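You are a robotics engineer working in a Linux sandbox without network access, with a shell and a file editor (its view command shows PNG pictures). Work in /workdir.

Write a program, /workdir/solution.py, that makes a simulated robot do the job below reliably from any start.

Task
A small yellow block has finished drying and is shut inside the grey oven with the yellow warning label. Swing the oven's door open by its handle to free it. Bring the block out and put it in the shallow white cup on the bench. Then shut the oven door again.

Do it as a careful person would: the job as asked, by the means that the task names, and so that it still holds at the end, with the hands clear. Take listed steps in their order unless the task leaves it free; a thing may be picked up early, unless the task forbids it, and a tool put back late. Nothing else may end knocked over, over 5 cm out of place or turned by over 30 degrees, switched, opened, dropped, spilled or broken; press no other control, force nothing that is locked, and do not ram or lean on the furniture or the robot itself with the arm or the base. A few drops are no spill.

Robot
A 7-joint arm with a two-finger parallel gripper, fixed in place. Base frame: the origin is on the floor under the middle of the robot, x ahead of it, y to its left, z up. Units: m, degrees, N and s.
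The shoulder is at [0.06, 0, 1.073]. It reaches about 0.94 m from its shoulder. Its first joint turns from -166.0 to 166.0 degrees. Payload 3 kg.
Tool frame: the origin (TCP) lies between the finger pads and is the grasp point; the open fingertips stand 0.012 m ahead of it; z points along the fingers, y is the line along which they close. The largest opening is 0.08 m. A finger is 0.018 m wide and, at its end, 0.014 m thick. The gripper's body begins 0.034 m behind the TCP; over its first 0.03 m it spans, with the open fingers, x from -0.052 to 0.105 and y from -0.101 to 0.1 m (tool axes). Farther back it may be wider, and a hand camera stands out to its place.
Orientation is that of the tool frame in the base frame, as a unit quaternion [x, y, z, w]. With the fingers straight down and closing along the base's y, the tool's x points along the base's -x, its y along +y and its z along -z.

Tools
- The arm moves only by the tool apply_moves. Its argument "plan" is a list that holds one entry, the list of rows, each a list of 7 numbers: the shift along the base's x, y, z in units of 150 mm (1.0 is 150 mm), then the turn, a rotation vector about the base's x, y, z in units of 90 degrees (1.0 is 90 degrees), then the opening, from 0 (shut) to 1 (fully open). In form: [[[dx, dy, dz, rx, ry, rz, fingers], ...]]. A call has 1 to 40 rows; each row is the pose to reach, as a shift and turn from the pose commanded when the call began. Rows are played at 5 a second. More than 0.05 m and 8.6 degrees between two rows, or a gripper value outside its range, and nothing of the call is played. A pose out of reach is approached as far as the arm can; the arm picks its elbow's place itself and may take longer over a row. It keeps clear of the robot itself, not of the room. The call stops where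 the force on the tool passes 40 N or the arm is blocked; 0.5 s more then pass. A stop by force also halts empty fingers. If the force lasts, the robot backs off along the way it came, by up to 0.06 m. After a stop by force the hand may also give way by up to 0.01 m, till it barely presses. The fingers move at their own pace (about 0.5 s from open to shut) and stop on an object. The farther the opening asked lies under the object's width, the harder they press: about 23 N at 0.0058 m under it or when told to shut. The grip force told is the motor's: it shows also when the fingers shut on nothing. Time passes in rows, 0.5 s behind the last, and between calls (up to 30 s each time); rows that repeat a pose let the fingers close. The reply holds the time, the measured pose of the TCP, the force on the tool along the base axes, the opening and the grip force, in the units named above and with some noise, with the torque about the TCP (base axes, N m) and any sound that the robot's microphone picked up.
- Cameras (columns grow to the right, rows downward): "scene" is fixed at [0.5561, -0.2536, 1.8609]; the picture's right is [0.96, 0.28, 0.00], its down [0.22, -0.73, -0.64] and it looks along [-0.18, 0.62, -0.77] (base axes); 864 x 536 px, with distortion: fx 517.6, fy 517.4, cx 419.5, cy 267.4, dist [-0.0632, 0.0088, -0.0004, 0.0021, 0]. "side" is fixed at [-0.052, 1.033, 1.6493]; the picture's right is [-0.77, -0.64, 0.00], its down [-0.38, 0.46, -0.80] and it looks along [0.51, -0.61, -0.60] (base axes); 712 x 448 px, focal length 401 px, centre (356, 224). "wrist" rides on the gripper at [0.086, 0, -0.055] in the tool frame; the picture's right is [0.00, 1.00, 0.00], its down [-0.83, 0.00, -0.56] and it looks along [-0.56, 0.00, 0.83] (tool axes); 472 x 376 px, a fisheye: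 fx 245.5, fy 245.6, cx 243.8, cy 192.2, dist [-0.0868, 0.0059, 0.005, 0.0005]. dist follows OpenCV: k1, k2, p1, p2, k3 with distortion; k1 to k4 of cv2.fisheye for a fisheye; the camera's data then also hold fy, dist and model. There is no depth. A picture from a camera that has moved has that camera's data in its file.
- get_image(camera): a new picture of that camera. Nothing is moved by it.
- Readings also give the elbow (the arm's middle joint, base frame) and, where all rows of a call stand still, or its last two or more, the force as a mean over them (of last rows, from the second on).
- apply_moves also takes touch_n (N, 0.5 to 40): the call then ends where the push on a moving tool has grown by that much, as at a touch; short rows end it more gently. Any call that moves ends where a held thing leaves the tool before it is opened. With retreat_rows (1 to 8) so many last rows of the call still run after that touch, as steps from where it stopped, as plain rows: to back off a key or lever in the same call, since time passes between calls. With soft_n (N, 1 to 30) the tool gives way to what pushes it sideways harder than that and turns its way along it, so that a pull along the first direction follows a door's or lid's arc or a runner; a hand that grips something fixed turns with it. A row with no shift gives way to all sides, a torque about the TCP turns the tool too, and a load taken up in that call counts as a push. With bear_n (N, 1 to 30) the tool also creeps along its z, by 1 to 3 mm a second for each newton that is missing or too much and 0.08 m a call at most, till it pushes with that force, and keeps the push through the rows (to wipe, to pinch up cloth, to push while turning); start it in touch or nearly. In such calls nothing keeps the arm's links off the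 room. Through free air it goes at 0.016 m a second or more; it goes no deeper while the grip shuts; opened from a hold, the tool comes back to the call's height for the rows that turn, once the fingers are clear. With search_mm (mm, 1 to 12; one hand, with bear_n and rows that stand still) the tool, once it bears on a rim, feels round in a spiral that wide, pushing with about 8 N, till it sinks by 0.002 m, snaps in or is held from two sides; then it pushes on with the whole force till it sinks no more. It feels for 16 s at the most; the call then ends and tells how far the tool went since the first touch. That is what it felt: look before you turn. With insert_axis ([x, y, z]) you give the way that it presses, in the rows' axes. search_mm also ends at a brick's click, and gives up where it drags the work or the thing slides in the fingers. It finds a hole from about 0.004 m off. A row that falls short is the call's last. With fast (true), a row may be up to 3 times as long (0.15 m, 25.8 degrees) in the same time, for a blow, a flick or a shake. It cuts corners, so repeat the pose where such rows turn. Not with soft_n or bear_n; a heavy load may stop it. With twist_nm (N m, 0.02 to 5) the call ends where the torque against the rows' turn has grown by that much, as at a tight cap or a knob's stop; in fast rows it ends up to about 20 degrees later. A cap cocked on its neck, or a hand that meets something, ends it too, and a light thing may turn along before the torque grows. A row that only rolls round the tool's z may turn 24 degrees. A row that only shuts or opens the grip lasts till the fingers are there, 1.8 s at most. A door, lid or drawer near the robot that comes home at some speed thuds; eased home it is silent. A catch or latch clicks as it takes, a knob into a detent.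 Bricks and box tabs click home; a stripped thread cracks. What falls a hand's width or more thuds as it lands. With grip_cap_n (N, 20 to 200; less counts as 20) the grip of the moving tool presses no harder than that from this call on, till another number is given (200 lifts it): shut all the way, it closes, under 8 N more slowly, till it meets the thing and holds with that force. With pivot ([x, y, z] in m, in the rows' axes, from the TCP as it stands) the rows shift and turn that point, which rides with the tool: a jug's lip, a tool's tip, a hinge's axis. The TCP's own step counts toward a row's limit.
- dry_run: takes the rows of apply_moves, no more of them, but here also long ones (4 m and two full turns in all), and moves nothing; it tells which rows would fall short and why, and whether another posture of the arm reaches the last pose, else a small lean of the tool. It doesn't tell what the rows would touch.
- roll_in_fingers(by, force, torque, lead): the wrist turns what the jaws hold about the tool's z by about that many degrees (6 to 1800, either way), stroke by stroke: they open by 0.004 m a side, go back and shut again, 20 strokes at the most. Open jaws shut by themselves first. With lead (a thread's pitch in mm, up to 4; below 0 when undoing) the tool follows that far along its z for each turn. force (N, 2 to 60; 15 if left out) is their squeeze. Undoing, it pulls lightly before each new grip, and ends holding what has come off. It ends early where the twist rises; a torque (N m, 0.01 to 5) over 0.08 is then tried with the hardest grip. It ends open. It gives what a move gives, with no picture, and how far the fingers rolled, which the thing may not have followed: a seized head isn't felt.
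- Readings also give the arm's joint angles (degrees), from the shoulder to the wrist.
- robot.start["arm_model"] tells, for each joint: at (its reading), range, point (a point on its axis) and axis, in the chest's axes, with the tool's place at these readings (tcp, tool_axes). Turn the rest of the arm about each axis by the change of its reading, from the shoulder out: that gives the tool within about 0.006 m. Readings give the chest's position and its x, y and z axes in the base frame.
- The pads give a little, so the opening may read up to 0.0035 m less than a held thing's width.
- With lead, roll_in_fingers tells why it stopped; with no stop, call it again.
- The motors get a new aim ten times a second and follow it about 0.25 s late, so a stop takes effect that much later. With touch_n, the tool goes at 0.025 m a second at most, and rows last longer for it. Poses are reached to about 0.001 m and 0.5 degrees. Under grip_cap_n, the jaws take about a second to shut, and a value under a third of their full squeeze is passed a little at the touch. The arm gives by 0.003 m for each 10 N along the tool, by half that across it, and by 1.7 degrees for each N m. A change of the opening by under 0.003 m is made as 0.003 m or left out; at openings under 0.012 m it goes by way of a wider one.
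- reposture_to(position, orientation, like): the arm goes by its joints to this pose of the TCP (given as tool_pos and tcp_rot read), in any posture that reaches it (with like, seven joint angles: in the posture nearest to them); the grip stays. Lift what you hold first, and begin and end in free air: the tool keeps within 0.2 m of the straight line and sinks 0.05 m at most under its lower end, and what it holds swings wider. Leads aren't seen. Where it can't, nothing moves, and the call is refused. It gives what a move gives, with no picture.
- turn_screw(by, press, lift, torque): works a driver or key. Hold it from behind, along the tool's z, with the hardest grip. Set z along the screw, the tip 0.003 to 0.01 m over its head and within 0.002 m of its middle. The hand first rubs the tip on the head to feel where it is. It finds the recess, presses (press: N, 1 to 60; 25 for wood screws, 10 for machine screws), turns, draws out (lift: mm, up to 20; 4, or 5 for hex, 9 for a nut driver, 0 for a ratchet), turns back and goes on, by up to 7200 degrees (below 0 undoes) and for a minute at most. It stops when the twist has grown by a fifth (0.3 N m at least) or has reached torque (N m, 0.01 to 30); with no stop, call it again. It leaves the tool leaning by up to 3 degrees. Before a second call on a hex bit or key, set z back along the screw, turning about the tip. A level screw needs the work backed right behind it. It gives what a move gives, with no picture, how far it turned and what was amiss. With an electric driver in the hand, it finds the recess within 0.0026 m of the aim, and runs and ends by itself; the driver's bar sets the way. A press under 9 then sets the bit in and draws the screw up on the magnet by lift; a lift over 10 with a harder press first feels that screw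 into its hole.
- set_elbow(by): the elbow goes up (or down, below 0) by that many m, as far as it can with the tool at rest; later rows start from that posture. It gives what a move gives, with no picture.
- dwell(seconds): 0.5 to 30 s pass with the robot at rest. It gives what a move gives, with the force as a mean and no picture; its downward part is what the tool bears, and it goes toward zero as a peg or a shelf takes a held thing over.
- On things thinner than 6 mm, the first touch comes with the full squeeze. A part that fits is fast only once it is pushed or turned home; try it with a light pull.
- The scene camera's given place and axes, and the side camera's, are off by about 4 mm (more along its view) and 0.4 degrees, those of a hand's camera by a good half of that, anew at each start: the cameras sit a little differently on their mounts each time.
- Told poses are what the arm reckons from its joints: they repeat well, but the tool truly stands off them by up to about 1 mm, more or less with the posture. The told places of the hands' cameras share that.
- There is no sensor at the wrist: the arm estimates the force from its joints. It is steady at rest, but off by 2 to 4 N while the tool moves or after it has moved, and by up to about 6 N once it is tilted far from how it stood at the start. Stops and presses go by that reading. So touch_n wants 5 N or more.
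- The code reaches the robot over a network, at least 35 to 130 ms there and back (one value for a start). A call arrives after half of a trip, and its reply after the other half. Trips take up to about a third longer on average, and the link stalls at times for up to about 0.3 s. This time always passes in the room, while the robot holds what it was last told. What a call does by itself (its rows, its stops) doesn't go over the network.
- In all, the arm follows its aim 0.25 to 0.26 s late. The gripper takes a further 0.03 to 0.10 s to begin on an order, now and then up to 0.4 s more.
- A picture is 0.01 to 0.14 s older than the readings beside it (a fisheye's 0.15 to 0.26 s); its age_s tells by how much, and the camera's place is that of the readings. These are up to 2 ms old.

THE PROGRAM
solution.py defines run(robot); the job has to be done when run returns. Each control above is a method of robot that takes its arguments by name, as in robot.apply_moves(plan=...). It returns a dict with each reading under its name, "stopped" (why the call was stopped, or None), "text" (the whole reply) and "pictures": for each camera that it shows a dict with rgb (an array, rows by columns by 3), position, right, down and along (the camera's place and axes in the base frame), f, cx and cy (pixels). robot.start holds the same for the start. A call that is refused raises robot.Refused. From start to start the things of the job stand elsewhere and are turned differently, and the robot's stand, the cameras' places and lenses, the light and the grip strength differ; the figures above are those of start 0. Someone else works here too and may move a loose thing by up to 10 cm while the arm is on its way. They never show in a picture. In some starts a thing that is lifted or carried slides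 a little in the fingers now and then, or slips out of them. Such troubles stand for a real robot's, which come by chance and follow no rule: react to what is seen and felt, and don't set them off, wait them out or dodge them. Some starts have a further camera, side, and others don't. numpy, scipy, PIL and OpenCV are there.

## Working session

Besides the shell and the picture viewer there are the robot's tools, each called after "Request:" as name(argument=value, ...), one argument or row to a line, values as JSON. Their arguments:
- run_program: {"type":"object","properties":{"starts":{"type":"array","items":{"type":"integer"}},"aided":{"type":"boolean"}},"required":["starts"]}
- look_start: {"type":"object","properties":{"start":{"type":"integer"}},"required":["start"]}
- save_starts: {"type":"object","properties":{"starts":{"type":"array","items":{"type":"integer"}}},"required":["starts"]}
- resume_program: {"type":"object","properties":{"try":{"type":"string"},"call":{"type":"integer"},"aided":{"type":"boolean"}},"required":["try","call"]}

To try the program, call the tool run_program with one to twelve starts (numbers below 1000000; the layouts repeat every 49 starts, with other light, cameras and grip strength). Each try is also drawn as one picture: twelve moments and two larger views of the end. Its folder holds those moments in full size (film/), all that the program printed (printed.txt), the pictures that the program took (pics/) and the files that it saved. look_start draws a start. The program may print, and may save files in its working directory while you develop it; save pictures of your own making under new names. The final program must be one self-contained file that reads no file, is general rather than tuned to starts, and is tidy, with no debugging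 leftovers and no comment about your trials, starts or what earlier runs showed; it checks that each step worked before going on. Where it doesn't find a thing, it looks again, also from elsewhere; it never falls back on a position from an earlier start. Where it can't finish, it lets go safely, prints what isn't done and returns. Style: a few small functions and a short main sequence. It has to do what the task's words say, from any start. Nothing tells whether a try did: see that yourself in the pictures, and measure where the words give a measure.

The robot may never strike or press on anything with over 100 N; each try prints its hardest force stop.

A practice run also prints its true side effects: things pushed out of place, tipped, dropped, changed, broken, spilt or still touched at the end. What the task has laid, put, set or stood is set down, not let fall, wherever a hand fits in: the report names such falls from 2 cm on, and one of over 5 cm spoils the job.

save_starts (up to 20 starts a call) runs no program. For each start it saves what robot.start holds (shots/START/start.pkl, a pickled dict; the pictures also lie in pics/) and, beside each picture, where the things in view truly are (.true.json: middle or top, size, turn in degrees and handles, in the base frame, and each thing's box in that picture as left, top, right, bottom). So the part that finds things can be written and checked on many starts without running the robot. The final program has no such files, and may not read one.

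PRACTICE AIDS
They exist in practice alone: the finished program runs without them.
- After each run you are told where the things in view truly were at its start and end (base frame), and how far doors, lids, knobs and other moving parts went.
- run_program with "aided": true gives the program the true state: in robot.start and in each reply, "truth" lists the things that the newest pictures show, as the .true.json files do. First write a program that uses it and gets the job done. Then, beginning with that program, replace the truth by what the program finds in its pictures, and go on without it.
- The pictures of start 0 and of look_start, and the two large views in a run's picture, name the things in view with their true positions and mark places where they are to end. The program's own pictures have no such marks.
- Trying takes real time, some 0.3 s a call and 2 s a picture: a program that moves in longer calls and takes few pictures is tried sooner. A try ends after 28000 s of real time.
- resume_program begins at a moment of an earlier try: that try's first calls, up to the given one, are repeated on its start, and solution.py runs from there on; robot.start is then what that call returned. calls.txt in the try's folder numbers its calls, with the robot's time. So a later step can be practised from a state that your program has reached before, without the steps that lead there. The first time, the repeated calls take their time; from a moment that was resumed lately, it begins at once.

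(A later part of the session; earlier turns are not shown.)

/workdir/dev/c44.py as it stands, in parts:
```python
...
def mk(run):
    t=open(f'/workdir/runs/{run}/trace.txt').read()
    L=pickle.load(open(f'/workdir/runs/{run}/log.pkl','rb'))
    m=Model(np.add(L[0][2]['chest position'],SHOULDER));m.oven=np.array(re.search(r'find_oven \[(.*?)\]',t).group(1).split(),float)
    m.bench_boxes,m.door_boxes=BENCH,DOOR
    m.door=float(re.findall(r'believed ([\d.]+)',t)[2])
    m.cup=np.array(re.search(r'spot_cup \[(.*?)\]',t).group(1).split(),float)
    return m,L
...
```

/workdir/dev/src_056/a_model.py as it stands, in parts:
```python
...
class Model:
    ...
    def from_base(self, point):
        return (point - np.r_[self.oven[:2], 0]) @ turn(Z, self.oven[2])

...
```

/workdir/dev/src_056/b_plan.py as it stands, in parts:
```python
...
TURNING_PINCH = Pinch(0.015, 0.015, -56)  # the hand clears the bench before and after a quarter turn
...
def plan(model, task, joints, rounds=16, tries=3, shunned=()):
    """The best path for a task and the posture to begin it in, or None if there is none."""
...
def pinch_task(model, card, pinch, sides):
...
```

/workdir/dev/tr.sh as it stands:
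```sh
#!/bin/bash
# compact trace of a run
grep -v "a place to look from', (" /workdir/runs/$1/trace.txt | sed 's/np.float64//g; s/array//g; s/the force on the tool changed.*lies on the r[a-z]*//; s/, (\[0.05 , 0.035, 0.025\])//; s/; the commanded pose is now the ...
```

```bash
cd /workdir; cat src/b_plan.py src/d_arm.py
```

```text
# ---------------------------------------------------------------- planning

CUP_TILT = 18  # a grip with this tilt gets into near and far cups alike
RANDOM = np.random.default_rng(0)
USUAL_POSTURES = np.array([(-60, -60, -70, 50, -150, -10, -190), (60, 50, 70, 150, 150, 130, 100)])

# A task has free numbers within bounds; draw(numbers) gives paths and what is disliked about them.
Task = namedtuple("Task", "name bounds draw")
Plan = namedtuple("Plan", "path joints numbers cost")

# A card is pinched near a corner: so far from its rear and its lower edge, and turned up by skew.
Pinch = namedtuple("Pinch", "depth inset skew")
PINCHES = [Pinch(0.022, 0.022, 4), Pinch(0.013, 0.016, 9), Pinch(0.005, 0.011, 12)]
TURNING_PINCH = Pinch(0.015, 0.015, -56)  # the hand clears the bench before and after a quarter turn
CARD_DROOP = 4  # the card is taken with so much less skew, which the shelf then makes up
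SQUARE = 10  # a card that is turned by more than this stands out over an edge with one corner only
OVERHANG_X, TURNING_Y = BENCH_EDGE_X + 0.024, 0.14  # a card's middle: for a pinch, and to be turned

# Two level fingertips push a thing from behind; one corner of the shut fingers drags it by its top.
Touch = namedtuple("Touch", "gap tilts cants skews")
PUSH, DRAG = Touch(0.06, (3, 25), (0, 0), (0, 0)), Touch(0.001, (30, 55), (5, 25), (-80, 80))


def evolve(judge, people, spread, rounds, brood=160):
    """Breed rows toward the least cost; judge(rows) gives the rows, put right, and their costs."""
    people, costs = judge(people)
    for share in np.geomspace(0.25, 0.02, rounds):
        best = np.argsort(costs)[:max(4, int(100 * share))]
        parents = people[RANDOM.choice(best, brood)]
        changed = RANDOM.random(parents.shape) < 0.6
        young, young_costs = judge(parents + share * spread * changed * RANDOM.normal(size=parents.shape))
        people, costs = np.r_[people[best], young], np.r_[costs[best], young_costs]
    return people[costs.argmin()], costs.min()


def plan(model, task, joints, rounds=16, tries=3, shunned=()):
    """The best path for a task and the posture to begin it in, or None if there is none."""
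    low, high = np.array(task.bounds, float).T

    def judge(rows):
        numbers = np.clip(rows[:, 7:], low, high)
        paths, dislike = task.draw(*numbers.T)
        starts = model.reach(rows[:, :7], paths[:, 0], 12)
        detour = np.linalg.norm(starts - joints, axis=1) / 400
        leaning_back = (np.minimum(starts[:, 1] + 35, 0) / 30) ** 2
        dislike = dislike + sum(20 * (np.abs(starts - posture).max(1) < 25) for posture in shunned)
        return np.c_[starts, numbers], model.path_cost(starts, paths) + dislike + detour + leaning_back

    for _ in range(tries):
        numbers = RANDOM.uniform(low, high, (1200, len(low)))
        postures = RANDOM.uniform(*USUAL_POSTURES, (len(numbers), 7))
        reach_out = model.to_base(task.draw(*numbers.T)[0][:, 0])[0] - model.shoulder
        postures[:, 0] += np.degrees(np.arctan2(reach_out[:, Y], reach_out[:, X]))
        postures[::4] = joints
        best, cost = evolve(judge, np.c_[postures, numbers], np.r_[[120] * 7, high - low], rounds)
        if cost < FORBIDDEN:
            return Plan(task.draw(*best[7:, None])[0][0], best[:7], best[7:], cost)
    return None


def fall_cost(model, points):
    """A load is kept over the bench, and the block low down."""
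    x, _, z = points[..., model.balls.radius == 0].mean(3)
    outward = np.maximum(BENCH_EDGE_X + 0.12 - x, 0) / 0.03
    return (outward + 0.5 * outward ** 2 + (model.block is None) * (z - BENCH_Z) / 0.07).mean(1)


def plan_transfer(model, start, end, gap):
    """Postures that lead from one posture to another, clear of everything."""
    end_points = model.ball_places(np.array([start, end]), gap)
    end_room = model.clearance(end_points, model.door)

    def judge(rows, count=12):
        rows = np.clip(rows, *np.tile(JOINT_RANGE, 2))
        ends = [np.broadcast_to(q, rows[:, :7].shape) for q in (start, end)]
        track = through([ends[0], rows[:, :7], rows[:, 7:], ends[1]], [count] * 3)
        points = model.ball_places(track, gap)
        room = model.clearance(points, model.door)
        from_ends = np.linalg.norm(points[..., None, :] - end_points[:, None, None], axis=0)
        wanted = np.minimum((end_room - 0.003 + 0.12 * from_ends).min(2), 0.02)
        fault = np.maximum(wanted - room, 0).max((1, 2))
        near = np.exp((0.02 - np.maximum(room, 0).min(2)) / 0.015).mean(1)
        length = np.sqrt(36 * (np.diff(track, axis=1) ** 2).sum((1, 2))) / 200
        tip = points[..., -1]
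        stride = np.linalg.norm(np.diff(tip, axis=2), axis=0).max(1)
        cost = 3 * near + length + (stride / 0.06) ** 4 + (fall_cost(model, points) if model.loaded() else 0)
        return rows, cost + (fault > (0.005 if count > 12 else 0)) * FORBIDDEN * (1 + 10 * fault)

    straight = np.r_[(2 * start + end) / 3, (start + 2 * end) / 3]
    for spread in (25, 45, 70, 25, 45, 70, 90):
        rows = straight + RANDOM.normal(size=(400, 14)) * RANDOM.uniform(0, spread, (400, 1))
        rows[0] = straight
        best, cost = evolve(judge, rows, np.full(14, 3 * spread), 10, brood=100)
        if max(cost, judge(best[None], count=240)[1][0]) < FORBIDDEN:
            return [start, best[:7], best[7:], end]
    raise Trouble("there is no clear way for the arm")


def look_task(model, target, distances, headings, slopes):
    """Aim the wrist camera at a target, from within ranges of distance, heading and downward slope."""
    def draw(flip, distance, heading, slope, pitch, aside):
        sight = turned(turn(Z, heading) @ turn(Y, slope), [1, 0, 0])
        upright = flip > 0
        pose = pose_at(target - distance[:, None] * sight, heading + aside,
                       90 - slope + np.where(upright, pitch, -pitch), 180 * upright, model.door, FULL_OPENING)
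        pose = shifted(pose, -turned(tool_axes(pose), CAMERA_PLACE))
        dislike = (2 * (distance - distances[0]) / np.ptp(distances) + (aside / 40) ** 2
                   + ((pitch - CAMERA_PITCH) / 50) ** 2
                   + sum(((v - np.mean(r)) / np.ptp(r)) ** 2 for v, r in ((heading, headings), (slope, slopes))))
        line = target - np.linspace(0.05, distance, 16).T[..., None] * sight[:, None]
        hidden = np.maximum(0.02 - model.room(np.moveaxis(line, -1, 0), model.door).min(1), 0)
        return pose[:, None], dislike + (hidden > 0) * (FORBIDDEN + 1000 * hidden)
    pitches = (8, 16) if model.loaded() else (8, 40)
    return Task("a place to look from", [(-1, 1), distances, headings, slopes, pitches, (-20, 20)], draw)


def door_task(start, ends):
    """Take the handle with the door at start, swing it to an angle within ends, and back off."""
    def draw(end, height, *attitude):
        share = np.linspace(0, 1, 17)
        blend = np.array([(1 - share) ** 2, 2 * share * (1 - share), share ** 2])
        tilt, askew = np.array(attitude[:3]).T @ blend, np.array(attitude[3:]).T @ blend
        angle = start + (end - start)[:, None] * share
        bar = turned(turn(Z, angle), columns(HANDLE_X, HANDLE_Y, height[:, None]))
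        arc = pose_at(bar, angle + askew, tilt, 0, angle, 0.04)
        paths = np.concatenate([backed_off(arc[:, :1], 0.07), backed_off(arc[:, :1], 0.03), arc,
                                backed_off(arc[:, -1:], 0.03), backed_off(arc[:, -1:], 0.07)], 1)
        twisting = np.ptp(tilt, axis=1) ** 2 + np.ptp(askew, axis=1) ** 2
        return paths, (max(ends) - end) / 25 + twisting / 60 ** 2 + ((askew / 45) ** 2).mean(1)
    return Task("swing the door", [ends, (1.11, 1.178)] + [(15, 80)] * 3 + [(-55, 55)] * 3, draw)


def pick_task(model, block):
    """Come from outside, stand ready, straddle the block, lift it a little and go out again."""
    def draw(side, askew, tilt, roll, rise, swerve, height):
        side = np.round(side)
        yaw = block.yaw + 90 * side + askew
        grip = pose_at(block.middle + columns(0, 0, block.size[Z] / 2 - height), yaw, tilt, 180 * np.round(roll),
                       model.door, np.minimum(block_width(block, yaw) + 0.034, FULL_OPENING))
        outside = shifted(grip, turned(turn(Z, yaw) @ turn(Y, rise), [-0.055, 0, 0]))
        away = shifted(outside, turned(turn(Z, yaw + swerve) @ turn(Y, rise), [-0.055, 0, 0]))
        paths = through([away, outside, grip, shifted(grip, [0, 0, 0.01]), outside, away], [2, 2, 1, 2, 2])
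        unfit = (tilt / 40) ** 2 if block.floor == SHELF_Z else ((tilt - CUP_TILT) / 8) ** 2 + 2 * np.round(roll)
        return paths, (1.5 * (side % 2) + (askew / 10) ** 2 + unfit + (90 - rise) / 90
                       + (swerve / 60) ** 2 + ((height - 0.004) / 0.004) ** 2)
    bounds = [(-2.5, 2.5), (-20, 20), (0, 60), (-0.49, 1.49), (8, 90), (-50, 50), (0.002, 0.012)]
    return Task("take the block", bounds, draw)


def block_width(block, yaw):
    """The block's width between fingers that are turned to about that yaw."""
    return np.where(np.round((yaw - block.yaw) / 90) % 2, block.size[X], block.size[Y])


def put_task(model, held, places, floor):
    """Lower the held block to a floor, or as near to it as can be, within ranges of x and y."""
    def draw(x, y, yaw, lean, short):
        pose = pose_at(np.zeros(3), yaw, held.grip[TILT] + lean, held.grip[ROLL], model.door, held.grip[GAP])
        points = held.corners @ tool_axes(pose).swapaxes(1, 2)
        spot = columns(x, y, floor + 0.002 + short)
        pose = shifted(pose, spot - np.c_[points.mean(1)[:, :2], points[..., Z].min(1)])
        dislike = (lean / 8) ** 2 + short / 0.004
        if floor == BENCH_Z:
            dislike = dislike + (np.maximum(0.12 - model.spare_bench(spot), 0) / 0.04) ** 2 + ((x + 0.1) / 0.05) ** 2
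        return through([shifted(pose, [0, 0, 0.08]), pose], [4]), dislike
    return Task("set the block down", [*places, (-180, 180), (-15, 25), (0, 0.025)], draw)


def fingertip(pose):
    """From the TCP to the lowest point of the fingertips; of a level edge, to its middle."""
    axes = tool_axes(pose)
    sides = np.sign(np.round(-axes[..., Z, :2], 9))
    return turned(axes, columns(0.009 * sides[..., X], (pose[..., GAP] / 2 + 0.014) * sides[..., Y], 0.012))


def held_card(pinch, ahead, up):
    """A point of the pinched card in the tool's frame."""
    return turned(turn(Y, pinch.skew), columns(up - pinch.inset, 0, ahead - pinch.depth))


def card_outline(pinch):
    """Points round the pinched card, without its lowest 5 mm, which are meant to touch."""
    return [held_card(pinch, ahead, max(up, 0.005))
            for ahead, up in itertools.product(np.linspace(0, CARD_SIDE, 5), repeat=2)
            if {ahead, up} & {0, CARD_SIDE}]


def stroke_task(model, block, tip, tilts, gaps, droop):
    """Bring a tip over the block, lower it onto the block and draw it toward the oven's mouth.

    A tip that may droop first dips, so that the shelf sets it right, and passes high over the block.
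    """
    way = np.array([0.065, np.clip(block.middle[Y], 0.17, 0.25), block.middle[Z]]) - block.middle
    way[X] = min(way[X], 0)
    dip = block.size[Z] + 0.007 if droop else 0

    def draw(yaw, tilt, roll, gap, along, across, share, early, lift):
        roll = 180 + roll + np.copysign(5, roll)  # a corner takes the block along; a level edge slips
        pose = pose_at(np.zeros(3), yaw, tilt, roll, model.door, gap)
        pitched = pose_at(np.zeros(3), yaw, tilt + np.degrees(lift / 0.17), roll, model.door, gap)
        offset = turned(turn(Z, block.yaw), columns(along, across, 0) * block.size + [0, 0, block.size[Z] / 2])
        press = shifted(pose, block.middle + offset - tip(pose))
        high = shifted(pitched, block.middle + offset - tip(pitched) + columns(0, 0, 0.006 + lift))
        end = shifted(press, share[:, None] * way)
        over_press, over_end = shifted(press, [0, 0, 0.006]), shifted(end, [0, 0, 0.006])
        outside = shifted(over_end, columns(-0.03 - over_end[:, X] - tip(pose)[:, X], 0, dip / 3))
        before = np.minimum(early / max(np.linalg.norm(way), 0.06), 1)[:, None] * way
        corners = [outside, over_end, shifted(over_press, before), shifted(over_press, before - [0, 0, dip]),
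                   shifted(high, before), high, over_press, press, end]
        dislike = (3 * (1 - share) + (np.minimum(offset[:, X] - 0.003, 0) / 0.009) ** 2
                   + (along / 0.35) ** 2 + (across / 0.3) ** 2 + 5 * early + ((droop - lift) / 0.01) ** 2)
        return through(corners, [3, 3, 1, 2, 3, 1, 1, 5]), dislike
    bounds = [(-45, 45), tilts, (-25, 25), gaps, (-0.38, 0.38), (-0.3, 0.3), (0.3, 1), (0.06, 0.2), (0, droop)]
    return Task("draw the block forward", bounds, draw)


def rake_task(model, block, pinch):
    """A stroke with the far, lower corner of a card."""
    def tip(pose):
        return turned(tool_axes(pose), held_card(pinch, CARD_SIDE, 0))
    return stroke_task(model, block, tip, (55, 86 - pinch.skew), (CARD_THICKNESS,) * 2, 0.02)


def slide_task(model, touch, top, start, end):
    """Feel for a top, then trail the fingertips from one spot to another at about that height."""
    heading = np.degrees(np.arctan2(start[Y] - end[Y], start[X] - end[X]))
    spots = np.array([top, top, top, start, start, end, end]) + columns(0, 0, [0.07, 0.004, 0.01, 0.01, 0, 0, 0.07])

    def draw(tilt, cant, skew, flip):
        pose = pose_at(np.zeros(3), heading + skew, tilt, cant + 180 * np.round(flip), model.door, touch.gap)
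        paths = np.stack([shifted(pose, spot - fingertip(pose)) for spot in spots], 1)
        return paths, (tilt / 30) ** 2 + (skew / 45) ** 2
    return Task("slide a thing along the bench", [touch.tilts, touch.cants, touch.skews, (-0.49, 1.49)], draw)


def pinch_task(model, card, pinch, sides):
    """Pinch a card by a corner that stands out over the edge, with the hand level, and lift it over the bench."""
    def draw(side):
        side = np.where(side > 0, 1, -1)
        yaw = card[2] - side * (pinch.skew + 90 * (side * card[2] > SQUARE))
        pose = pose_at(np.zeros(3), yaw, 90, 90 * side, model.door, 0.03)
        middle = np.r_[card[:2], BENCH_Z + CARD_THICKNESS / 2]
        pose = shifted(pose, middle - turned(tool_axes(pose), held_card(pinch, CARD_SIDE / 2, CARD_SIDE / 2)))
        corners = [backed_off(pose, 0.06), pose, shifted(pose, [0, 0, 0.12]), shifted(pose, [0.1, 0, 0.13])]
        return through(corners, [2, 2, 1]), 0.0 * side
    return Task("take the card", [sides], draw)


# ---------------------------------------------------------------- moving

class Arm:
    """The robot, driven by poses in the oven's frame."""

    def __init__(self, robot):
        self.robot = robot
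        self.model = Model(np.add(robot.start["chest position"], SHOULDER))
        self.cameras = list(robot.start["pictures"])
        self.tint = 1.0
        self.gap, self.held = FULL_OPENING, None
        self.give = 0.0  # how much farther from the hinge the handle was last felt than it was seen
        self.card = CARD_SPOT
        self.card_home = self.cup_home = None  # where they belong, once they may have been moved
        self.note(robot.start)

    def note(self, reply):
        self.joints = np.array(reply["joint angles"], float)
        self.width, self.stopped = reply["gripper_width"], reply.get("stopped")
        self.force = reply["ft_force"] @ turn(Z, self.model.oven[2])
        self.aim = np.array(reply["tool_pos"]), Rotation.from_quat(reply["tcp_rot"])
        self.place = self.model.from_base(self.aim[0])

    def play(self, aims, bearing=False, **options):
        """Play one row for each aim. A hand that bears on something stands off its aim a little."""
        place, axes = self.aim
        rows = [[*(p - place) / 0.15, *(a * axes.inv()).as_rotvec(degrees=True) / 90,
                 self.gap / FULL_OPENING] for p, a in aims]
        self.note(self.robot.apply_moves(plan=[np.array(rows).tolist()], **options))
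        if bearing and not self.stopped:
            self.aim = aims[-1]

    def steer(self, places, all_axes, stride, **options):
        """Go through places and axes of the base frame in straight legs; tell whether it ended there."""
        aims = [self.aim]
        for place, axes in zip(places, all_axes):
            last_place, last_axes = aims[-1]
            swing = (Rotation.from_matrix(axes) * last_axes.inv()).as_rotvec()
            count = int(max(np.linalg.norm(place - last_place) / stride, np.linalg.norm(swing) / 0.1)) + 1
            aims += [(last_place + share * (place - last_place), Rotation.from_rotvec(share * swing) * last_axes)
                     for share in np.arange(1, count + 1) / count]
        for first in range(1, len(aims), 40):
            self.play(aims[first:first + 40], **options)
            if self.stopped:
                return False
        return True

    def go(self, path, stride=0.02, **options):
        if not self.steer(*self.model.to_base(np.atleast_2d(path)), stride, **options):
            raise Trouble(f"the arm was stopped on its way: {self.stopped}")

    def nudge(self, shift, stride=0.01, **options):
        place, axes = self.aim
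        return self.steer([place + turn(Z, self.model.oven[2]) @ shift], [axes.as_matrix()], stride, **options)

    def feel(self, shift, force=6):
        """Move gently by a shift till something is touched; tell whether it was."""
        return not self.nudge(shift, 0.002, touch_n=force)

    def back_off(self, distance):
        self.nudge(-distance * self.aim[1].as_matrix()[:, Z] @ turn(Z, self.model.oven[2]))

    def set_gap(self, gap, **options):
        self.gap = gap
        self.play([self.aim] * 3, **options)

    def hold(self, held):
        self.held, self.model.block, self.model.balls = held, None, cover(held.corners)

    def loaded(self):
        return self.held is not None and self.width > 0.015

    def release(self, gap):
        if gap != self.gap:
            self.set_gap(gap)
        self.held, self.model.balls = None, cover()

    def step_to(self, posture):
        """Go to a posture close by: by the joints or, if that is refused, in a straight line."""
        places, axes = self.model.frames(posture)
        place, axes = placed(places[TOOL], self.model.oven), turn(Z, self.model.oven[2]) @ axes[TOOL]
        try:
            self.note(self.robot.reposture_to(position=place.tolist(), like=posture.tolist(),
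                                              orientation=Rotation.from_matrix(axes).as_quat().tolist()))
        except self.robot.Refused:
            self.steer([place], [axes], 0.025)
        if self.stopped:
            raise Trouble(f"the arm was stopped on its way: {self.stopped}")

    def transfer(self, joints):
        """Go to a posture through free air, in short steps; plan anew if the elbow strays."""
        for leeway in (15, 15, 20, np.inf):
            corners = plan_transfer(self.model, self.joints, joints, max(self.gap, self.width))
            steps = [int(np.abs(b - a).max() / 35) + 1 for a, b in zip(corners, corners[1:])]
            for posture in through(corners, steps)[1:-1]:
                self.step_to(posture)
                if np.abs(self.joints - posture).max() > leeway:
                    break
            else:
                break
        self.step_to(joints)

    def begin(self, task, best=None):
        """Bring the arm to the beginning of a task's path, and return that path."""
        missed = []
        for _ in range(3):
            best = best or plan(self.model, task, self.joints, shunned=missed)
            if best is None:
                raise Trouble(f"there is no clear way to {task.name}")
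            if self.gap > 0 and best.path[0, GAP] != self.gap:
                self.set_gap(best.path[0, GAP])
            self.transfer(best.joints)
            if self.model.can_follow(self.joints, best.path):
                return best.path
            missed.append(best.joints)
            best = None
        raise Trouble(f"the arm does not take a posture to {task.name}")

    def view(self, camera="wrist"):
        picture = self.robot.get_image(camera=camera)["pictures"][camera]
        return View(picture, self.model.oven, self.tint if camera == "wrist" else 1.0)

    def look(self, target, distances, headings, slopes):
        """A view of a target from the wrist, if there is a place to take it from."""
        task = look_task(self.model, np.asarray(target), distances, headings, slopes)
        best = plan(self.model, task, self.joints, rounds=10, tries=2)
        if best:
            self.begin(task, best)
        return self.view()
```

```bash
cd /workdir; cat src/c_see.py; cat dev/c44.py dev/c59.py dev/x_drop3.py; cat dev/ed.py
```

```text
# ---------------------------------------------------------------- seeing

LABEL_COLOUR, CARD_COLOUR = (34, 65, 0.52), (20, 42, 0.44)  # least and most hue, least saturation
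BLOCK_COLOUR, PURE_BLOCK_COLOUR = (28, 60, 0.50), (33, 60, 0.65)  # the second leaves cardboard out
BENCH_COLOUR = np.array([1.11, 1.0, 0.82])
COMPASS = turn(Z, np.arange(0, 360, 15))[:, :2, X].T
SIGNS = np.array(list(itertools.product((-1, 1), repeat=3)))
LABEL = LABEL_MIDDLE + SIGNS[:4] * LABEL_HALF
CARD = SIGNS[::2] * [CARD_SIDE / 2, CARD_SIDE / 2, 0] + [0, 0, BENCH_Z + CARD_THICKNESS]


def unit(vectors):
    return vectors / np.linalg.norm(vectors, axis=-1, keepdims=True)


def placed(points, frame):
    """Points of a frame, given by its x, y and yaw, in the frame in which that one stands."""
    return points @ turn(Z, frame[2]).T + np.r_[frame[:2], 0]


class View:
    """A picture, with its camera's place and axes reckoned in the given frame."""

    def __init__(self, picture, frame, tint=1.0):
        heading = turn(Z, frame[2])
        self.rgb = np.asarray(picture["rgb"], np.float32) * np.float32(tint)
        self.eye = (picture["position"] - np.r_[frame[:2], 0]) @ heading
        self.axes = np.array([picture["right"], picture["down"], picture["along"]]) @ heading
        self.focal = np.array([picture["f"], picture.get("fy", picture["f"])])
        self.centre = np.array([picture["cx"], picture["cy"]])
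        self.fisheye = picture.get("model") == "fisheye"
        self.lens = np.array(picture.get("dist", np.zeros(5)), float)

    def bent(self, flat):
        """What the lens makes of the points of a pinhole picture."""
        k, (x, y) = self.lens, np.moveaxis(flat, -1, 0)
        square = x * x + y * y + 1e-12
        if self.fisheye:
            angle = np.arctan(np.sqrt(square))
            return flat * (angle * np.polyval([*k[::-1], 1], angle ** 2) / np.sqrt(square))[..., None]
        return (flat * np.polyval([k[4], k[1], k[0], 1], square)[..., None] + columns(
            2 * k[2] * x * y + k[3] * (square + 2 * x * x), k[2] * (square + 2 * y * y) + 2 * k[3] * x * y))

    def sample(self, image, points):
        """The image's values at a grid of points, and zero where they are out of sight."""
        local = (points - self.eye) @ self.axes.T
        pixels = self.bent(local[..., :2] / np.maximum(local[..., 2:], 1e-6)) * self.focal + self.centre
        pixels[unit(local)[..., 2] < 0.5] = -9
        return cv2.remap(image, pixels.astype(np.float32), None, cv2.INTER_LINEAR)

    def rays(self, pixels):
        bent = (pixels - self.centre) / self.focal
        flat = bent
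        for _ in range(40):
            flat = flat + bent - self.bent(flat)
        return unit(np.c_[flat, np.ones(len(flat))] @ self.axes)

    def patches(self, colour):
        """The patches of a colour."""
        fine = cv2.resize(cv2.GaussianBlur(self.rgb, (0, 0), 0.7), None, fx=3, fy=3)
        hue, saturation, value = cv2.split(cv2.cvtColor(fine, cv2.COLOR_RGB2HSV))
        mask = (hue > colour[0]) & (hue < colour[1]) & (saturation > colour[2]) & (value > 8)
        mask = cv2.morphologyEx(mask.astype(np.uint8), cv2.MORPH_OPEN, np.ones((5, 5)))
        outlines = cv2.findContours(mask, cv2.RETR_EXTERNAL, cv2.CHAIN_APPROX_NONE)[0]
        return [Patch(self, self.rays((outline[::2, 0] - 1) / 3)) for outline in outlines
                if cv2.contourArea(outline) > 400]


class Patch:
    """A patch of colour, known by the rays to its outline."""

    def __init__(self, view, rays):
        self.view, self.rays, self.sight = view, rays, unit(rays.mean(0))
        self.across = np.linalg.svd(self.sight[None])[2][1:]
        self.outline = self.flat(rays)
        self.extent = (self.outline @ COMPASS).max(0)
        self.radius = self.extent.max()
        self.tolerance = 0.7 + 0.04 * self.radius  # in pixels

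    def flat(self, offsets):
        """Pixels in a picture that is taken straight toward the patch."""
        return self.view.focal[0] * offsets @ self.across.T / np.maximum(offsets @ self.sight, 1e-3)[:, None]

    def place(self, height):
        """Where the patch lies, if it lies at that height."""
        return self.view.eye + self.sight * max((height - self.view.eye[Z]) / self.sight[Z], 0)

    def overhang(self, corners):
        """By how many pixels a body with these corners stands out over the patch on each side."""
        return (self.flat(corners - self.view.eye) @ COMPASS).max(0) - self.extent

    def misfit(self, corners):
        """By how many pixels each point of the outline lies outside a body with these corners."""
        seen = self.flat(corners - self.view.eye)
        hull = seen[cv2.convexHull(seen.astype(np.float32), returnPoints=False)[:, 0]]
        outward = unit(np.roll(hull, -1, 0) - hull) @ [[0, -1], [1, 0]]
        return (self.outline @ outward.T - (hull * outward).sum(1)).max(1)


def fit(patches, corners, frame):
    """The x, y and yaw near frame at which a body best fills the patches, and the misfit left."""
    def misfits(numbers):
        body, halo = placed(corners, numbers), numbers[3]
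        return np.concatenate([np.r_[patch.misfit(body) - halo, patch.overhang(body) + halo] for patch in patches]
                              + [[halo - 1] * 4])
    found = least_squares(misfits, [*frame, 1], x_scale=[0.001, 0.001, 1, 1], loss="soft_l1", f_scale=0.5, max_nfev=25)
    return found.x[:3], np.abs(found.fun).mean() / np.mean([patch.tolerance for patch in patches])


def match(patch, corners, yaws):
    """Fit a body to a patch, beginning with the best of these yaws. A good misfit is below 1."""
    middle = corners.mean(0)
    frames = [np.r_[(patch.place(middle[Z]) - turn(Z, yaw) @ middle)[:2], yaw] for yaw in yaws]
    errors = [np.abs(patch.overhang(placed(corners, frame))).mean() for frame in frames]
    if min(errors) > 5 * patch.tolerance:
        return frames[0], np.inf
    return fit([patch], corners, frames[np.argmin(errors)])


def block_at(place, yaw, size, floor):
    return Block(np.r_[place[:2], floor + size[Z] / 2], yaw, np.array(size), floor)


def block_corners(size, floor):
    """The corners of the block, with its rounded edges taken as bevels."""
    halves = np.array(size) / 2 - BLOCK_BEVEL * (1 - np.eye(3))
    return (SIGNS[:, None] * halves).reshape(-1, 3) + [0, 0, floor + size[Z] / 2]


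def bench_tint(view, spot):
    """The gains that would give the bench near a spot its own colour in this picture."""
    strip = columns(*np.meshgrid(np.linspace(-0.25, -0.05, 20), spot[Y] + np.linspace(-0.2, 0.2, 40)), BENCH_Z)
    colours = view.sample(view.rgb, strip).reshape(-1, 3)
    colours = colours[colours[:, 1] > 30]
    return BENCH_COLOUR / np.median(colours / colours[:, 1:2], axis=0) if len(colours) > 50 else 1.0


def spot_oven(views):
    """The oven's frame, from a yellow label that has the red display and switch below it."""
    around = columns(0, *np.mgrid[-0.02:0.021:0.005, -0.02:0.021:0.005]).reshape(-1, 3)
    found = []
    for view in views:
        redness = (view.rgb[..., 0] - view.rgb[..., 1:].max(2)) / (view.rgb[..., 0] + 10)
        for patch in view.patches(LABEL_COLOUR):
            x, y, _ = patch.place(LABEL_MIDDLE[Z])
            if 0.3 < np.hypot(x, y) < 1.4:
                frame, misfit = match(patch, LABEL, np.degrees(np.arctan2(y, x)) + np.arange(-60, 61, 10))
                red = view.sample(redness, placed(RED_PARTS[:, None] + around, frame)).max(1)
                if misfit < 0.6 and red.min() > 0.5:
                    found.append((misfit - red.min(), frame))
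    return min(found, key=lambda find: find[0])[1] if found else None


def spot_door(view):
    """The door's angle and the patch of its label, or None."""
    angles = np.arange(-6, 115, 0.2)
    found = []
    for patch in view.patches(LABEL_COLOUR):
        errors = [np.abs(patch.overhang(placed(LABEL, [0, 0, angle]))).mean() for angle in angles]
        if min(errors) < 0.5 * patch.radius and patch.radius > 20:
            found.append((min(errors), angles[np.argmin(errors)], patch))
    return min(found, key=lambda find: find[0])[1:] if found else None


def roundness(view, grid, pitch):
    """For each point of a level grid, how well the picture's edges round it follow the cup's rim."""
    shade = view.sample(np.log(view.rgb.mean(2) + 10), grid)
    seen = cv2.erode((shade > 3).astype(np.uint8), np.ones((5, 5)))
    shade = cv2.GaussianBlur(shade, (0, 0), 0.002 / pitch)
    slope = (cv2.Sobel(shade, -1, 1, 0) + 1j * cv2.Sobel(shade, -1, 0, 1)) * seen / (8 * pitch)
    edges = slope ** 2 / (np.abs(slope) ** 2 + 15 ** 2)
    span = pitch * np.arange(-int(0.056 / pitch), int(0.056 / pitch) + 1)
    offset = span + 1j * span[:, None]
    band = np.exp(-((np.abs(offset) - CUP_RADIUS) / 0.002) ** 2)
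    ring = band / band.sum() * np.exp(2j * np.angle(offset))
    return sum(cv2.filter2D(part(edges).astype(np.float32), -1, part(ring), borderType=cv2.BORDER_CONSTANT)
               for part in (np.real, np.imag))


def spot_cup(view, middle, reach):
    """The middle of the cup's rim, if it is seen on the bench within reach of a place."""
    pitch, least = (0.001, 0.46) if reach < 0.2 else (0.002, 0.58)
    span = np.arange(-reach - 0.06, reach + 0.06, pitch)
    grid = columns(*np.meshgrid(middle[X] + span[np.abs(span) < 0.4], middle[Y] + span), CUP_RIM_Z)
    score = roundness(view, grid, pitch) * (bench_room(grid) > 0.025)
    return grid.reshape(-1, 3)[score.argmax()] if score.max() > least else None


def yellow_in_cup(view, cup):
    """The area of bright yellow that is seen inside the cup."""
    x, y = np.mgrid[-0.05:0.05:0.001, -0.05:0.05:0.001]
    colours = view.sample(view.rgb, cup + columns(x, y, -0.015))
    hue, saturation, value = cv2.split(cv2.cvtColor(colours, cv2.COLOR_RGB2HSV))
    yellow = (hue > BLOCK_COLOUR[0]) & (hue < BLOCK_COLOUR[1]) & (saturation > BLOCK_COLOUR[2])
    return 1e-6 * np.sum(yellow & (value > 0.3 * value.max()) & (np.hypot(x, y) < CUP_RADIUS - 0.007))


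def floor_under(patch, cup):
    """The height of the shelf or the bench, if a patch lies on one of them."""
    x, y, _ = patch.place(SHELF_Z + 0.0125)
    if 0.01 < x < 0.42 and 0.02 < y < 0.41 and patch.view.eye[X] < x:
        return SHELF_Z
    place = patch.place(BENCH_Z + 0.0125)
    return BENCH_Z if bench_room(place) > -0.01 and CUP_RADIUS < np.hypot(*(place - cup)[:2]) < 1 else None


def block_fits(patches, cup, near):
    """The blocks that would fill the patches, each with a doubt that grows with its distance from a place."""
    for patch in patches:
        floor = floor_under(patch, cup)
        for rank, size in enumerate(BLOCK_SIZES if floor else []):
            frame, misfit = match(patch, block_corners(size, floor), range(0, 180, 10))
            if misfit < (2.5 if floor == SHELF_Z else 1):  # the oven's shade frays the outline
                doubt = (misfit + 0.2) * (1.6 if rank else 1) + 3 * np.hypot(*(frame[:2] - near[:2]))
                yield doubt, block_at(frame, frame[2], size, floor)


def spot_block(view, cup, near):
    """The block, in the cup, on the shelf or on the bench, or None."""
    if 0.0007 < yellow_in_cup(view, cup) < 0.003:
        return block_at(cup, 0.0, BLOCK_SIZES[0], CUP_FLOOR_Z)
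    found = (list(block_fits(view.patches(BLOCK_COLOUR), cup, near))
             or list(block_fits(view.patches(PURE_BLOCK_COLOUR), cup, near)))
    return min(found, key=lambda find: find[0])[1] if found else None


def shows_block(view, block):
    """Whether a view shows the block within a centimetre of where it is thought to lie."""
    corners = placed(block_corners(block.size, block.floor), [*block.middle[:2], block.yaw])
    centimetre = 0.01 * view.focal[0] / np.linalg.norm(block.middle - view.eye)
    return any(np.abs(patch.overhang(corners)).max() < centimetre
               for colour in (BLOCK_COLOUR, PURE_BLOCK_COLOUR) for patch in view.patches(colour))


def ink(view, frame):
    """How dark the strokes are on that strip of a card which bears the print."""
    strip = columns(*np.mgrid[-0.012:0.018:0.0015, 0.012:0.05:0.0015], BENCH_Z + CARD_THICKNESS)
    shade = view.sample(view.rgb[..., 0], placed(strip, frame)) + 1
    return np.mean(1 - shade / cv2.morphologyEx(shade, cv2.MORPH_CLOSE, np.ones((7, 7))))


def spot_card(view, near, reach):
    """The borrowed cardboard sample, if it is seen within reach of a place. It may touch the other ones."""
    for patch in view.patches(CARD_COLOUR):
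        outline = view.eye[:2] + patch.rays[:, :2] * (BENCH_Z - view.eye[Z]) / patch.rays[:, Z:]
        own = np.abs(outline[:, None] - OTHER_CARDS).max(2).min(1) > CARD_SIDE / 2 + 0.015
        if own.mean() < 0.2:
            continue
        (x, y, yaw), misfit = match(Patch(view, patch.rays[own]), CARD, range(-45, 45, 10))
        if misfit < 1 and np.hypot(x - near[X], y - near[Y]) < reach and bench_room(np.array([x, y])) > 0:
            yaw = (yaw + 45) % 90 - 45
            inks = [ink(view, [x, y, yaw + 90 * quarters]) for quarters in range(4)]
            return Card(x, y, yaw, np.argmax(inks) if max(inks) > 0.07 else None)
    return None


import lib,sys
from lib import *
def mk(run):
    t=open(f'/workdir/runs/{run}/trace.txt').read()
    L=pickle.load(open(f'/workdir/runs/{run}/log.pkl','rb'))
    m=Model(np.add(L[0][2]['chest position'],SHOULDER));m.oven=np.array(re.search(r'find_oven \[(.*?)\]',t).group(1).split(),float)
    m.bench_boxes,m.door_boxes=BENCH,DOOR
    m.door=float(re.findall(r'believed ([\d.]+)',t)[2])
    m.cup=np.array(re.search(r'spot_cup \[(.*?)\]',t).group(1).split(),float)
    return m,L
if __name__=='__main__':
  for run,i,end in [('041_start333',79,[-9,76,68,39,-79,87,89]),('041_start334',106,[5,43,7,76,-14,57,61]),('041_start334',126,[1,42,12,76,-19,58,64]),('035_start274',175,[-35,66,37,45,-26,67,-36]),('041_start338',89,[33,23,0,111,15,40,-61])]:
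    m,L=mk(run);m.balls=cover(SIGNS*[.025,.0175,.0125]+[0,0,.008])
    q=np.array(L[i][2]['joint angles'])
    for k in range(3):
        c=plan_transfer(m,q,np.array(end,float),.035);tr=through(c,[20]*3);p=m.frames(tr)[0][:,TOOL]
        print(run,'zmax %.2f xmin %.2f'%(p[:,2].max(),p[:,0].min()),'room %.3f'%m.clearance(m.ball_places(tr,.035),m.door).min(),'ends',p[[0,-1],2])
from c44 import *
for run in ('050_start1','051_start29','051_start32'):
  m,L=mk(run)
  q0=np.array(L[30][2]['joint angles']) if 'joint angles' in L[30][2] else np.array(L[31][2]['joint angles'])
  f=lambda c,s,p=TURNING_PINCH:(lambda r:'%.1f'%r.cost if r else '-')(plan(m,pinch_task(m,c,p,(s,s)),q0,rounds=8,tries=1))
  print(run,m.door,'lay (side+1,side-1): flip',[[f((OVERHANG_X,y,0),s) for s in (1,-1)] for y in (.1,.17)],'quarter',[[f((OVERHANG_X,y,-90*s),s) for s in (1,-1)] for y in (.1,.17)],'home',[f((OVERHANG_X,-.32,0),s) for s in (1,-1)])
  print('  turning pinch',{(y,a):[f((OVERHANG_X,y,a),s) for s in (1,-1)] for y in (.08,.22) for a in (30,44,-44,-30)})
  if run=='050_start1': print('  rake pinch',{(y,a):[f((OVERHANG_X,y,a),s,PINCHES[2]._replace(skew=8)) for s in (1,-1)] for y in (.08,.22) for a in (20,27,35,44,-44,-38,-30)})


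_stroke = stroke
def stroke(arm, task, best, press):
    if press is press_with_card and not hasattr(arm, 'lost'):
        arm.lost = True
        y, yaw = {1: (0.2, 42), 2: (0.09, 30), 0: (0.06, -30)}[int(abs(arm.model.oven[0]) * 20 + 0.5 + abs(arm.model.oven[1]) * 20 + 0.5) % 3]
        y, yaw = [(0.2, 42), (0.09, 30), (0.07, 0), (0.22, -44)][int(arm.model.cup[Y] * 100) % 4]
        print('drop at', y, yaw)
        balls, arm.model.balls = arm.model.balls, cover()
        t = pinch_task(arm.model, (OVERHANG_X, y, yaw), PINCHES[1]._replace(skew=5), (1, 1))
        pose = lambda s: (t.draw(s)[0][:, -1:] + np.array([0, 0, 0.02, 0, 0, 0, 0, 0]), 0.0 * s)
        p = plan(arm.model, Task('x', [(1, 1)], pose), arm.joints)
        arm.model.balls = balls
        arm.transfer(p.joints)
        arm.set_gap(0.03); arm.back_off(0.04); arm.set_gap(0)
        raise Trouble('forced drop')
    return _stroke(arm, task, best, press)
def edit(f,*pairs):
    f='/workdir/src/'+f;s=open(f).read()
    for a,b in pairs:
        assert a in s,(f,a)
        s=s.replace(a,b)
    open(f,'w').write(s)
def swap(f,start,end,new):
    f='/workdir/src/'+f;s=open(f).read();a=s.index(start);b=s.index(end,a+1) if end else len(s)
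    open(f,'w').write(s[:a]+new+s[b:])
```

```bash
cd /workdir/dev; cat ../runs/056_start600/printed.txt; ./tr.sh 056_start600 170 | tail -60
```

```text
drop at 0.09 30
Trouble with the block: forced drop
Trouble with the block: the arm was stopped on its way: the held thing left the tool; the commanded pose is now the measured one
The block has slipped from the fingers.
The block lies in the cup and the oven is shut.
Trouble with the cardboard sample: there is no clear way to take the card
Trouble with the cardboard sample: there is no clear way to take the card
Trouble with the cardboard sample: there is no clear way to take the card
Trouble with the cardboard sample: there is no clear way to take the card
Trouble with the cardboard sample: there is no clear way to take the card
Trouble with the cardboard sample: there is no clear way to take the card
Trouble with the cardboard sample: there is no clear way to take the card
Trouble with the cardboard sample: there is no clear way to take the card
Trouble with the cardboard sample: there is no clear way to take the card
Trouble with the cardboard sample: there is no clear way to take the card
Trouble with the cardboard sample: there is no clear way to take the card
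Trouble with the cardboard sample: there is no clear way to take the card
Not done: put the cardboard sample back (it does not lie as it did).
  STOP 462 apply_moves 5 stopped in row 5:  [0.6, 0.0, 1.1] 0.0599
464 slide ('Fmax 2', 0.0599) 1.8s
469 spot_card Card(x=(-0.18065881697147063), y=(0.12738429358210093), yaw=(-44.2804424067722), quarters=np.int64(0)) 0.0s
469 plan ('slide a thing along the bench', ((2.5), [19.231, 0.0, 0.0, 0.133], [80, 49, -71, 127, 79, 38, -43])) 1.1s
  STOP 475 apply_moves 5 stopped in row 5:  [-0.8, 0.9, 1.2] 0.0599
477 slide ('Fmax 3', 0.0599) 1.8s
482 spot_card Card(x=(-0.25518148912337363), y=(0.12711776071446027), yaw=(-43.98582502491788), quarters=np.int64(0)) 0.0s
482 plan ('take the card', ((1.3), [-1.0], [-100, 68, 51, 151, 93, 41, 68])) 0.8s
482 plan ('take the card', None) 2.3s
482 relay_card TROUBLE there is no clear way to take the card
486 spot_card Card(x=(-0.253594598502292), y=(0.12676026669004176), yaw=(-43.9818338148545), quarters=np.int64(0)) 0.0s
486 plan ('slide a thing along the bench', ((2.1), [7.583, 0.0, 0.0, 1.314], [85, 56, -82, 128, 62, 71, -33])) 1.0s
  STOP 492 apply_moves 5 stopped in row 4:  [-0.4, 0.1, 1.4] 0.0599
494 slide ('Fmax 2', 0.0599) 1.6s
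499 spot_card Card(x=(-0.18066953459621946), y=(0.1276095115797922), yaw=(-43.913201822348505), quarters=np.int64(0)) 0.0s
499 plan ('slide a thing along the bench', ((2.5), [19.168, 0.0, 0.0, 0.189], [80, 49, -71, 127, 79, 38, -42])) 1.1s
  STOP 505 apply_moves 5 stopped in row 4:  [0.6, 1.8, 1.3] 0.0599
507 slide ('Fmax 2', 0.0599) 1.5s
512 spot_card Card(x=(-0.25462911551254436), y=(0.12751294376944614), yaw=(-43.82590916262504), quarters=np.int64(0)) 0.0s
512 plan ('take the card', ((1.3), [-1.0], [-100, 68, 51, 151, 93, 41, 68])) 0.8s
512 plan ('take the card', None) 2.5s
512 relay_card TROUBLE there is no clear way to take the card
516 spot_card Card(x=(-0.25406944300930906), y=(0.12756703425136237), yaw=(-43.758004057515926), quarters=np.int64(0)) 0.0s
516 plan ('slide a thing along the bench', ((2.1), [7.623, 0.0, 0.0, 1.427], [85, 56, -82, 128, 61, 71, -33])) 1.1s
  STOP 522 apply_moves 5 stopped in row 4:  [-1.0, 1.3, 1.1] 0.0599
524 slide ('Fmax 2', 0.0599) 1.7s
529 spot_card Card(x=(-0.18066896719720574), y=(0.1284902356320524), yaw=(-44.203098021827174), quarters=np.int64(0)) 0.0s
529 plan ('slide a thing along the bench', ((2.5), [19.167, 0.0, 0.0, -0.012], [80, 49, -71, 127, 79, 38, -42])) 1.2s
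  STOP 535 apply_moves 5 stopped in row 5:  [-0.3, 0.7, 2.4] 0.0599
537 slide ('Fmax 3', 0.0599) 1.8s
542 spot_card Card(x=(-0.2538707232970588), y=(0.127849038950242), yaw=(-44.52261429894291), quarters=np.int64(0)) 0.0s
542 plan ('take the card', ((1.3), [-1.0], [-100, 68, 51, 151, 93, 41, 68])) 1.0s
542 plan ('take the card', None) 2.9s
542 relay_card TROUBLE there is no clear way to take the card
546 spot_card Card(x=(-0.25385088121901433), y=(0.12774601743435438), yaw=(-44.60900008254835), quarters=np.int64(0)) 0.0s
546 plan ('slide a thing along the bench', ((2.1), [7.644, 0.0, 0.0, 1.49], [85, 56, -82, 128, 61, 71, -33])) 1.3s
  STOP 552 apply_moves 5 stopped in row 5:  [0.0, 1.2, 1.8] 0.0599
554 slide ('Fmax 3', 0.0599) 1.9s
559 spot_card Card(x=(-0.18043507570094056), y=(0.13010632939350222), yaw=(-44.16585835547318), quarters=np.int64(0)) 0.0s
559 plan ('slide a thing along the bench', ((2.5), [19.321, 0.0, 0.0, 0.281], [80, 49, -71, 127, 79, 38, -42])) 1.2s
  STOP 565 apply_moves 5 stopped in row 5:  [-0.4, 1.8, 0.2] 0.0599
567 slide ('Fmax 3', 0.0599) 1.9s
572 spot_card Card(x=(-0.2549621729787101), y=(0.12989577676233238), yaw=(-44.26576343878734), quarters=np.int64(0)) 0.0s
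572 plan ('take the card', ((1.3), [-1.0], [-100, 68, 51, 151, 93, 41, 68])) 0.8s
572 plan ('take the card', None) 2.6s
572 relay_card TROUBLE there is no clear way to take the card
576 spot_card Card(x=(-0.25388762957763206), y=(0.130133356304012), yaw=(-44.25755193801986), quarters=np.int64(0)) 0.0s
576 plan ('slide a thing along the bench', ((2.1), [7.623, 0.0, 0.0, 0.966], [86, 56, -82, 128, 62, 71, -33])) 1.3s
  STOP 582 apply_moves 5 stopped in row 4:  [-1.6, 1.3, 1.9] 0.0599
584 slide ('Fmax 3', 0.0599) 1.9s
589 spot_card Card(x=(-0.18140235865473497), y=(0.13144029120255107), yaw=(-43.403863670337245), quarters=np.int64(0)) 0.0s
589 plan ('slide a thing along the bench', ((2.4), [19.067, 0.0, 0.0, 0.306], [81, 50, -71, 127, 79, 39, -42])) 1.3s
  STOP 595 apply_moves 5 stopped in row 5:  [-0.9, 0.6, 0.0] 0.0599
597 slide ('Fmax 2', 0.0599) 2.1s
602 spot_card Card(x=(-0.2555743329836592), y=(0.13096867344119395), yaw=(-43.43080009458752), quarters=np.int64(0)) 0.0s
602 plan ('take the card', ((1.3), [-1.0], [-100, 68, 51, 151, 93, 41, 68])) 1.0s
602 plan ('take the card', None) 2.9s
602 relay_card TROUBLE there is no clear way to take the card
602 return_cup ('Fmax 2', 0.0799) 0.0s
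cpu 306 calls 603
```

```bash
cd /workdir/dev; cat > c61.py <<'E'
from c44 import *
from multiprocessing import Pool
def job(a):
    run,y=a
    m,L=mk(run);m.door=0.0
    q0=np.array(L[30][2]['joint angles']) if 'joint angles' in L[30][2] else np.array(L[31][2]['joint angles'])
    f=lambda c,s,p=TURNING_PINCH:(lambda r:'%4.1f'%r.cost if r else '   -')(plan(m,pinch_task(m,c,p,(s,s)),q0,rounds=8,tries=1))
    return '%s y %.2f '%(run,y)+' | '.join('%d: %s %s'%(a,f((OVERHANG_X,y,a),1),f((OVERHANG_X,y,a),-1)) for a in (-44,-30,-15,0,15,30,44))
if __name__=='__main__':
  runs=['056_start600','056_start589','056_start599']
  for r in runs:
    m,L=mk(r);print(r,m.from_base(m.shoulder),m.cup)
  with Pool(6) as p:
    for l in p.map(job,[(r,y) for r in runs for y in (-0.32,0.03,0.13,0.23,0.33,0.45)]): print(l)
E
nproc; cat lib.py; time python c61.py
```

```text
2
import sys,time,pickle
from geo import load,frame
exec(''.join(open('/workdir/src/'+f).read() for f in ('a_model.py','b_plan.py','c_see.py')))
np.set_printoptions(precision=3,suppress=True,linewidth=180)
def oven(s):
    o,R,a=frame(load(s)[1]['drying oven door']);return np.array([o[0],o[1],np.degrees(a)])
import glob,re,json
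def runviews(run):
    from ov import rd
    t=open(f'/workdir/runs/{run}/trace.txt').read()
    ov=np.array(re.search(r'find_oven \[(.*?)\]',t).group(1).split(),float)
    L=pickle.load(open(f'/workdir/runs/{run}/log.pkl','rb'))
    ids=[i for i,l in enumerate(L) if l[0]=='get_image']
    fs=[f for f in sorted(glob.glob(f'/workdir/runs/{run}/pics/*.png'),key=lambda f:int(f.split('/')[-1].split('_')[0])) if '/000_' not in f]
    return ov,{i:(f,(lambda f=f:View(rd(f),ov))) for i,f in zip(ids,fs)}
056_start600 [-0.749  0.057  1.073] [-0.182  0.57   0.845]
056_start589 [-0.799  0.053  1.073] [-0.06   0.51   0.845]
056_start599 [-0.802  0.003  1.073] [-0.124  0.434  0.845]
056_start600 y -0.32 -44:  0.6  1.0 | -30:  0.6  1.2 | -15:  0.6    - | 0:  1.2  1.4 | 15:  1.3    - | 30:  0.7  1.9 | 44:  0.6  1.0
056_start600 y 0.03 -44:  1.7    - | -30:  1.3  2.7 | -15:  0.9  1.4 | 0:  1.0  1.1 | 15:  1.2  1.1 | 30:  4.5  2.5 | 44:  2.1    -
056_start600 y 0.13 -44:  4.3    - | -30:  1.4  4.7 | -15:  1.2  1.6 | 0:  1.1  1.0 | 15:  1.0  0.8 | 30:  1.5  1.3 | 44:  4.5  2.6
056_start600 y 0.23 -44:  1.8  1.3 | -30:  1.6  2.6 | -15:  1.2  2.2 | 0:  1.2  1.0 | 15:  0.6  0.7 | 30:  1.0  0.8 | 44:  1.6  1.2
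056_start600 y 0.33 -44:  0.9  0.8 | -30:  2.4  1.1 | -15:  1.1    - | 0:  1.2  1.0 | 15:  0.5  0.6 | 30:  0.6  0.7 | 44:  0.8  0.8
056_start600 y 0.45 -44:  0.6  0.7 | -30:  1.5  0.8 | -15:  1.9  1.3 | 0:  1.3    - | 15:  0.4  0.8 | 30:  0.5  0.6 | 44:  0.6  0.7
056_start589 y -0.32 -44:  0.6  1.0 | -30:  0.6  1.2 | -15:  0.7    - | 0:  1.7  1.5 | 15:  1.5    - | 30:  0.8  2.4 | 44:  0.7  1.1
056_start589 y 0.03 -44:  1.2    - | -30:  1.1  1.7 | -15:  0.8  1.2 | 0:  1.0  1.2 | 15:  0.9  1.0 | 30:  1.9  1.4 | 44:  1.3    -
056_start589 y 0.13 -44:  2.0  1.6 | -30:  1.2  2.6 | -15:  1.0  1.3 | 0:  1.1  1.1 | 15:  0.8  0.8 | 30:  1.0  1.1 | 44:  2.2  1.5
056_start589 y 0.23 -44:  1.8  1.1 | -30:  1.5  2.4 | -15:  1.1  2.1 | 0:  1.2  1.1 | 15:  0.6  0.7 | 30:  0.8  0.8 | 44:  1.6  1.0
056_start589 y 0.33 -44:  1.0  0.8 | -30:    -  1.1 | -15:  1.1    - | 0:  1.2  1.1 | 15:  0.5  0.7 | 30:  0.6  0.7 | 44:  0.9  0.8
056_start589 y 0.45 -44:  0.6  0.7 | -30:  1.8  0.8 | -15:  1.9  1.6 | 0:  1.3    - | 15:  0.5  0.7 | 30:  0.5  0.7 | 44:  0.6  0.7
056_start599 y -0.32 -44:  0.6  1.1 | -30:  0.6  1.1 | -15:  0.6    - | 0:  1.2  1.4 | 15:  1.9  2.4 | 30:  0.9    - | 44:  0.7  1.1
056_start599 y 0.03 -44:  1.5  2.5 | -30:  1.1  2.2 | -15:  0.8  1.2 | 0:  1.0  1.1 | 15:  0.8  0.9 | 30:  1.4  1.2 | 44:  1.7  2.0
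056_start599 y 0.13 -44:  2.3  1.3 | -30:  1.2    - | -15:  1.0  1.6 | 0:  1.1  1.1 | 15:  0.7  0.7 | 30:  0.9  0.9 | 44:  2.0  1.2
056_start599 y 0.23 -44:  1.4  0.9 | -30:  1.9  1.5 | -15:  1.0    - | 0:  1.2  1.1 | 15:  0.6  0.7 | 30:  0.7  0.7 | 44:  1.2  0.9
056_start599 y 0.33 -44:  0.8  0.8 | -30:    -  1.0 | -15:  1.3    - | 0:  1.2  1.2 | 15:  0.5  0.7 | 30:  0.6  0.7 | 44:  0.7  0.8
056_start599 y 0.45 -44:  0.6  0.7 | -30:  1.2  0.8 | -15:  2.6  1.2 | 0:  1.3    - | 15:  0.5  1.0 | 30:  0.5  0.7 | 44:  0.6  0.7
real	1m5.305s
user	2m7.311s
sys	0m1.363s
```

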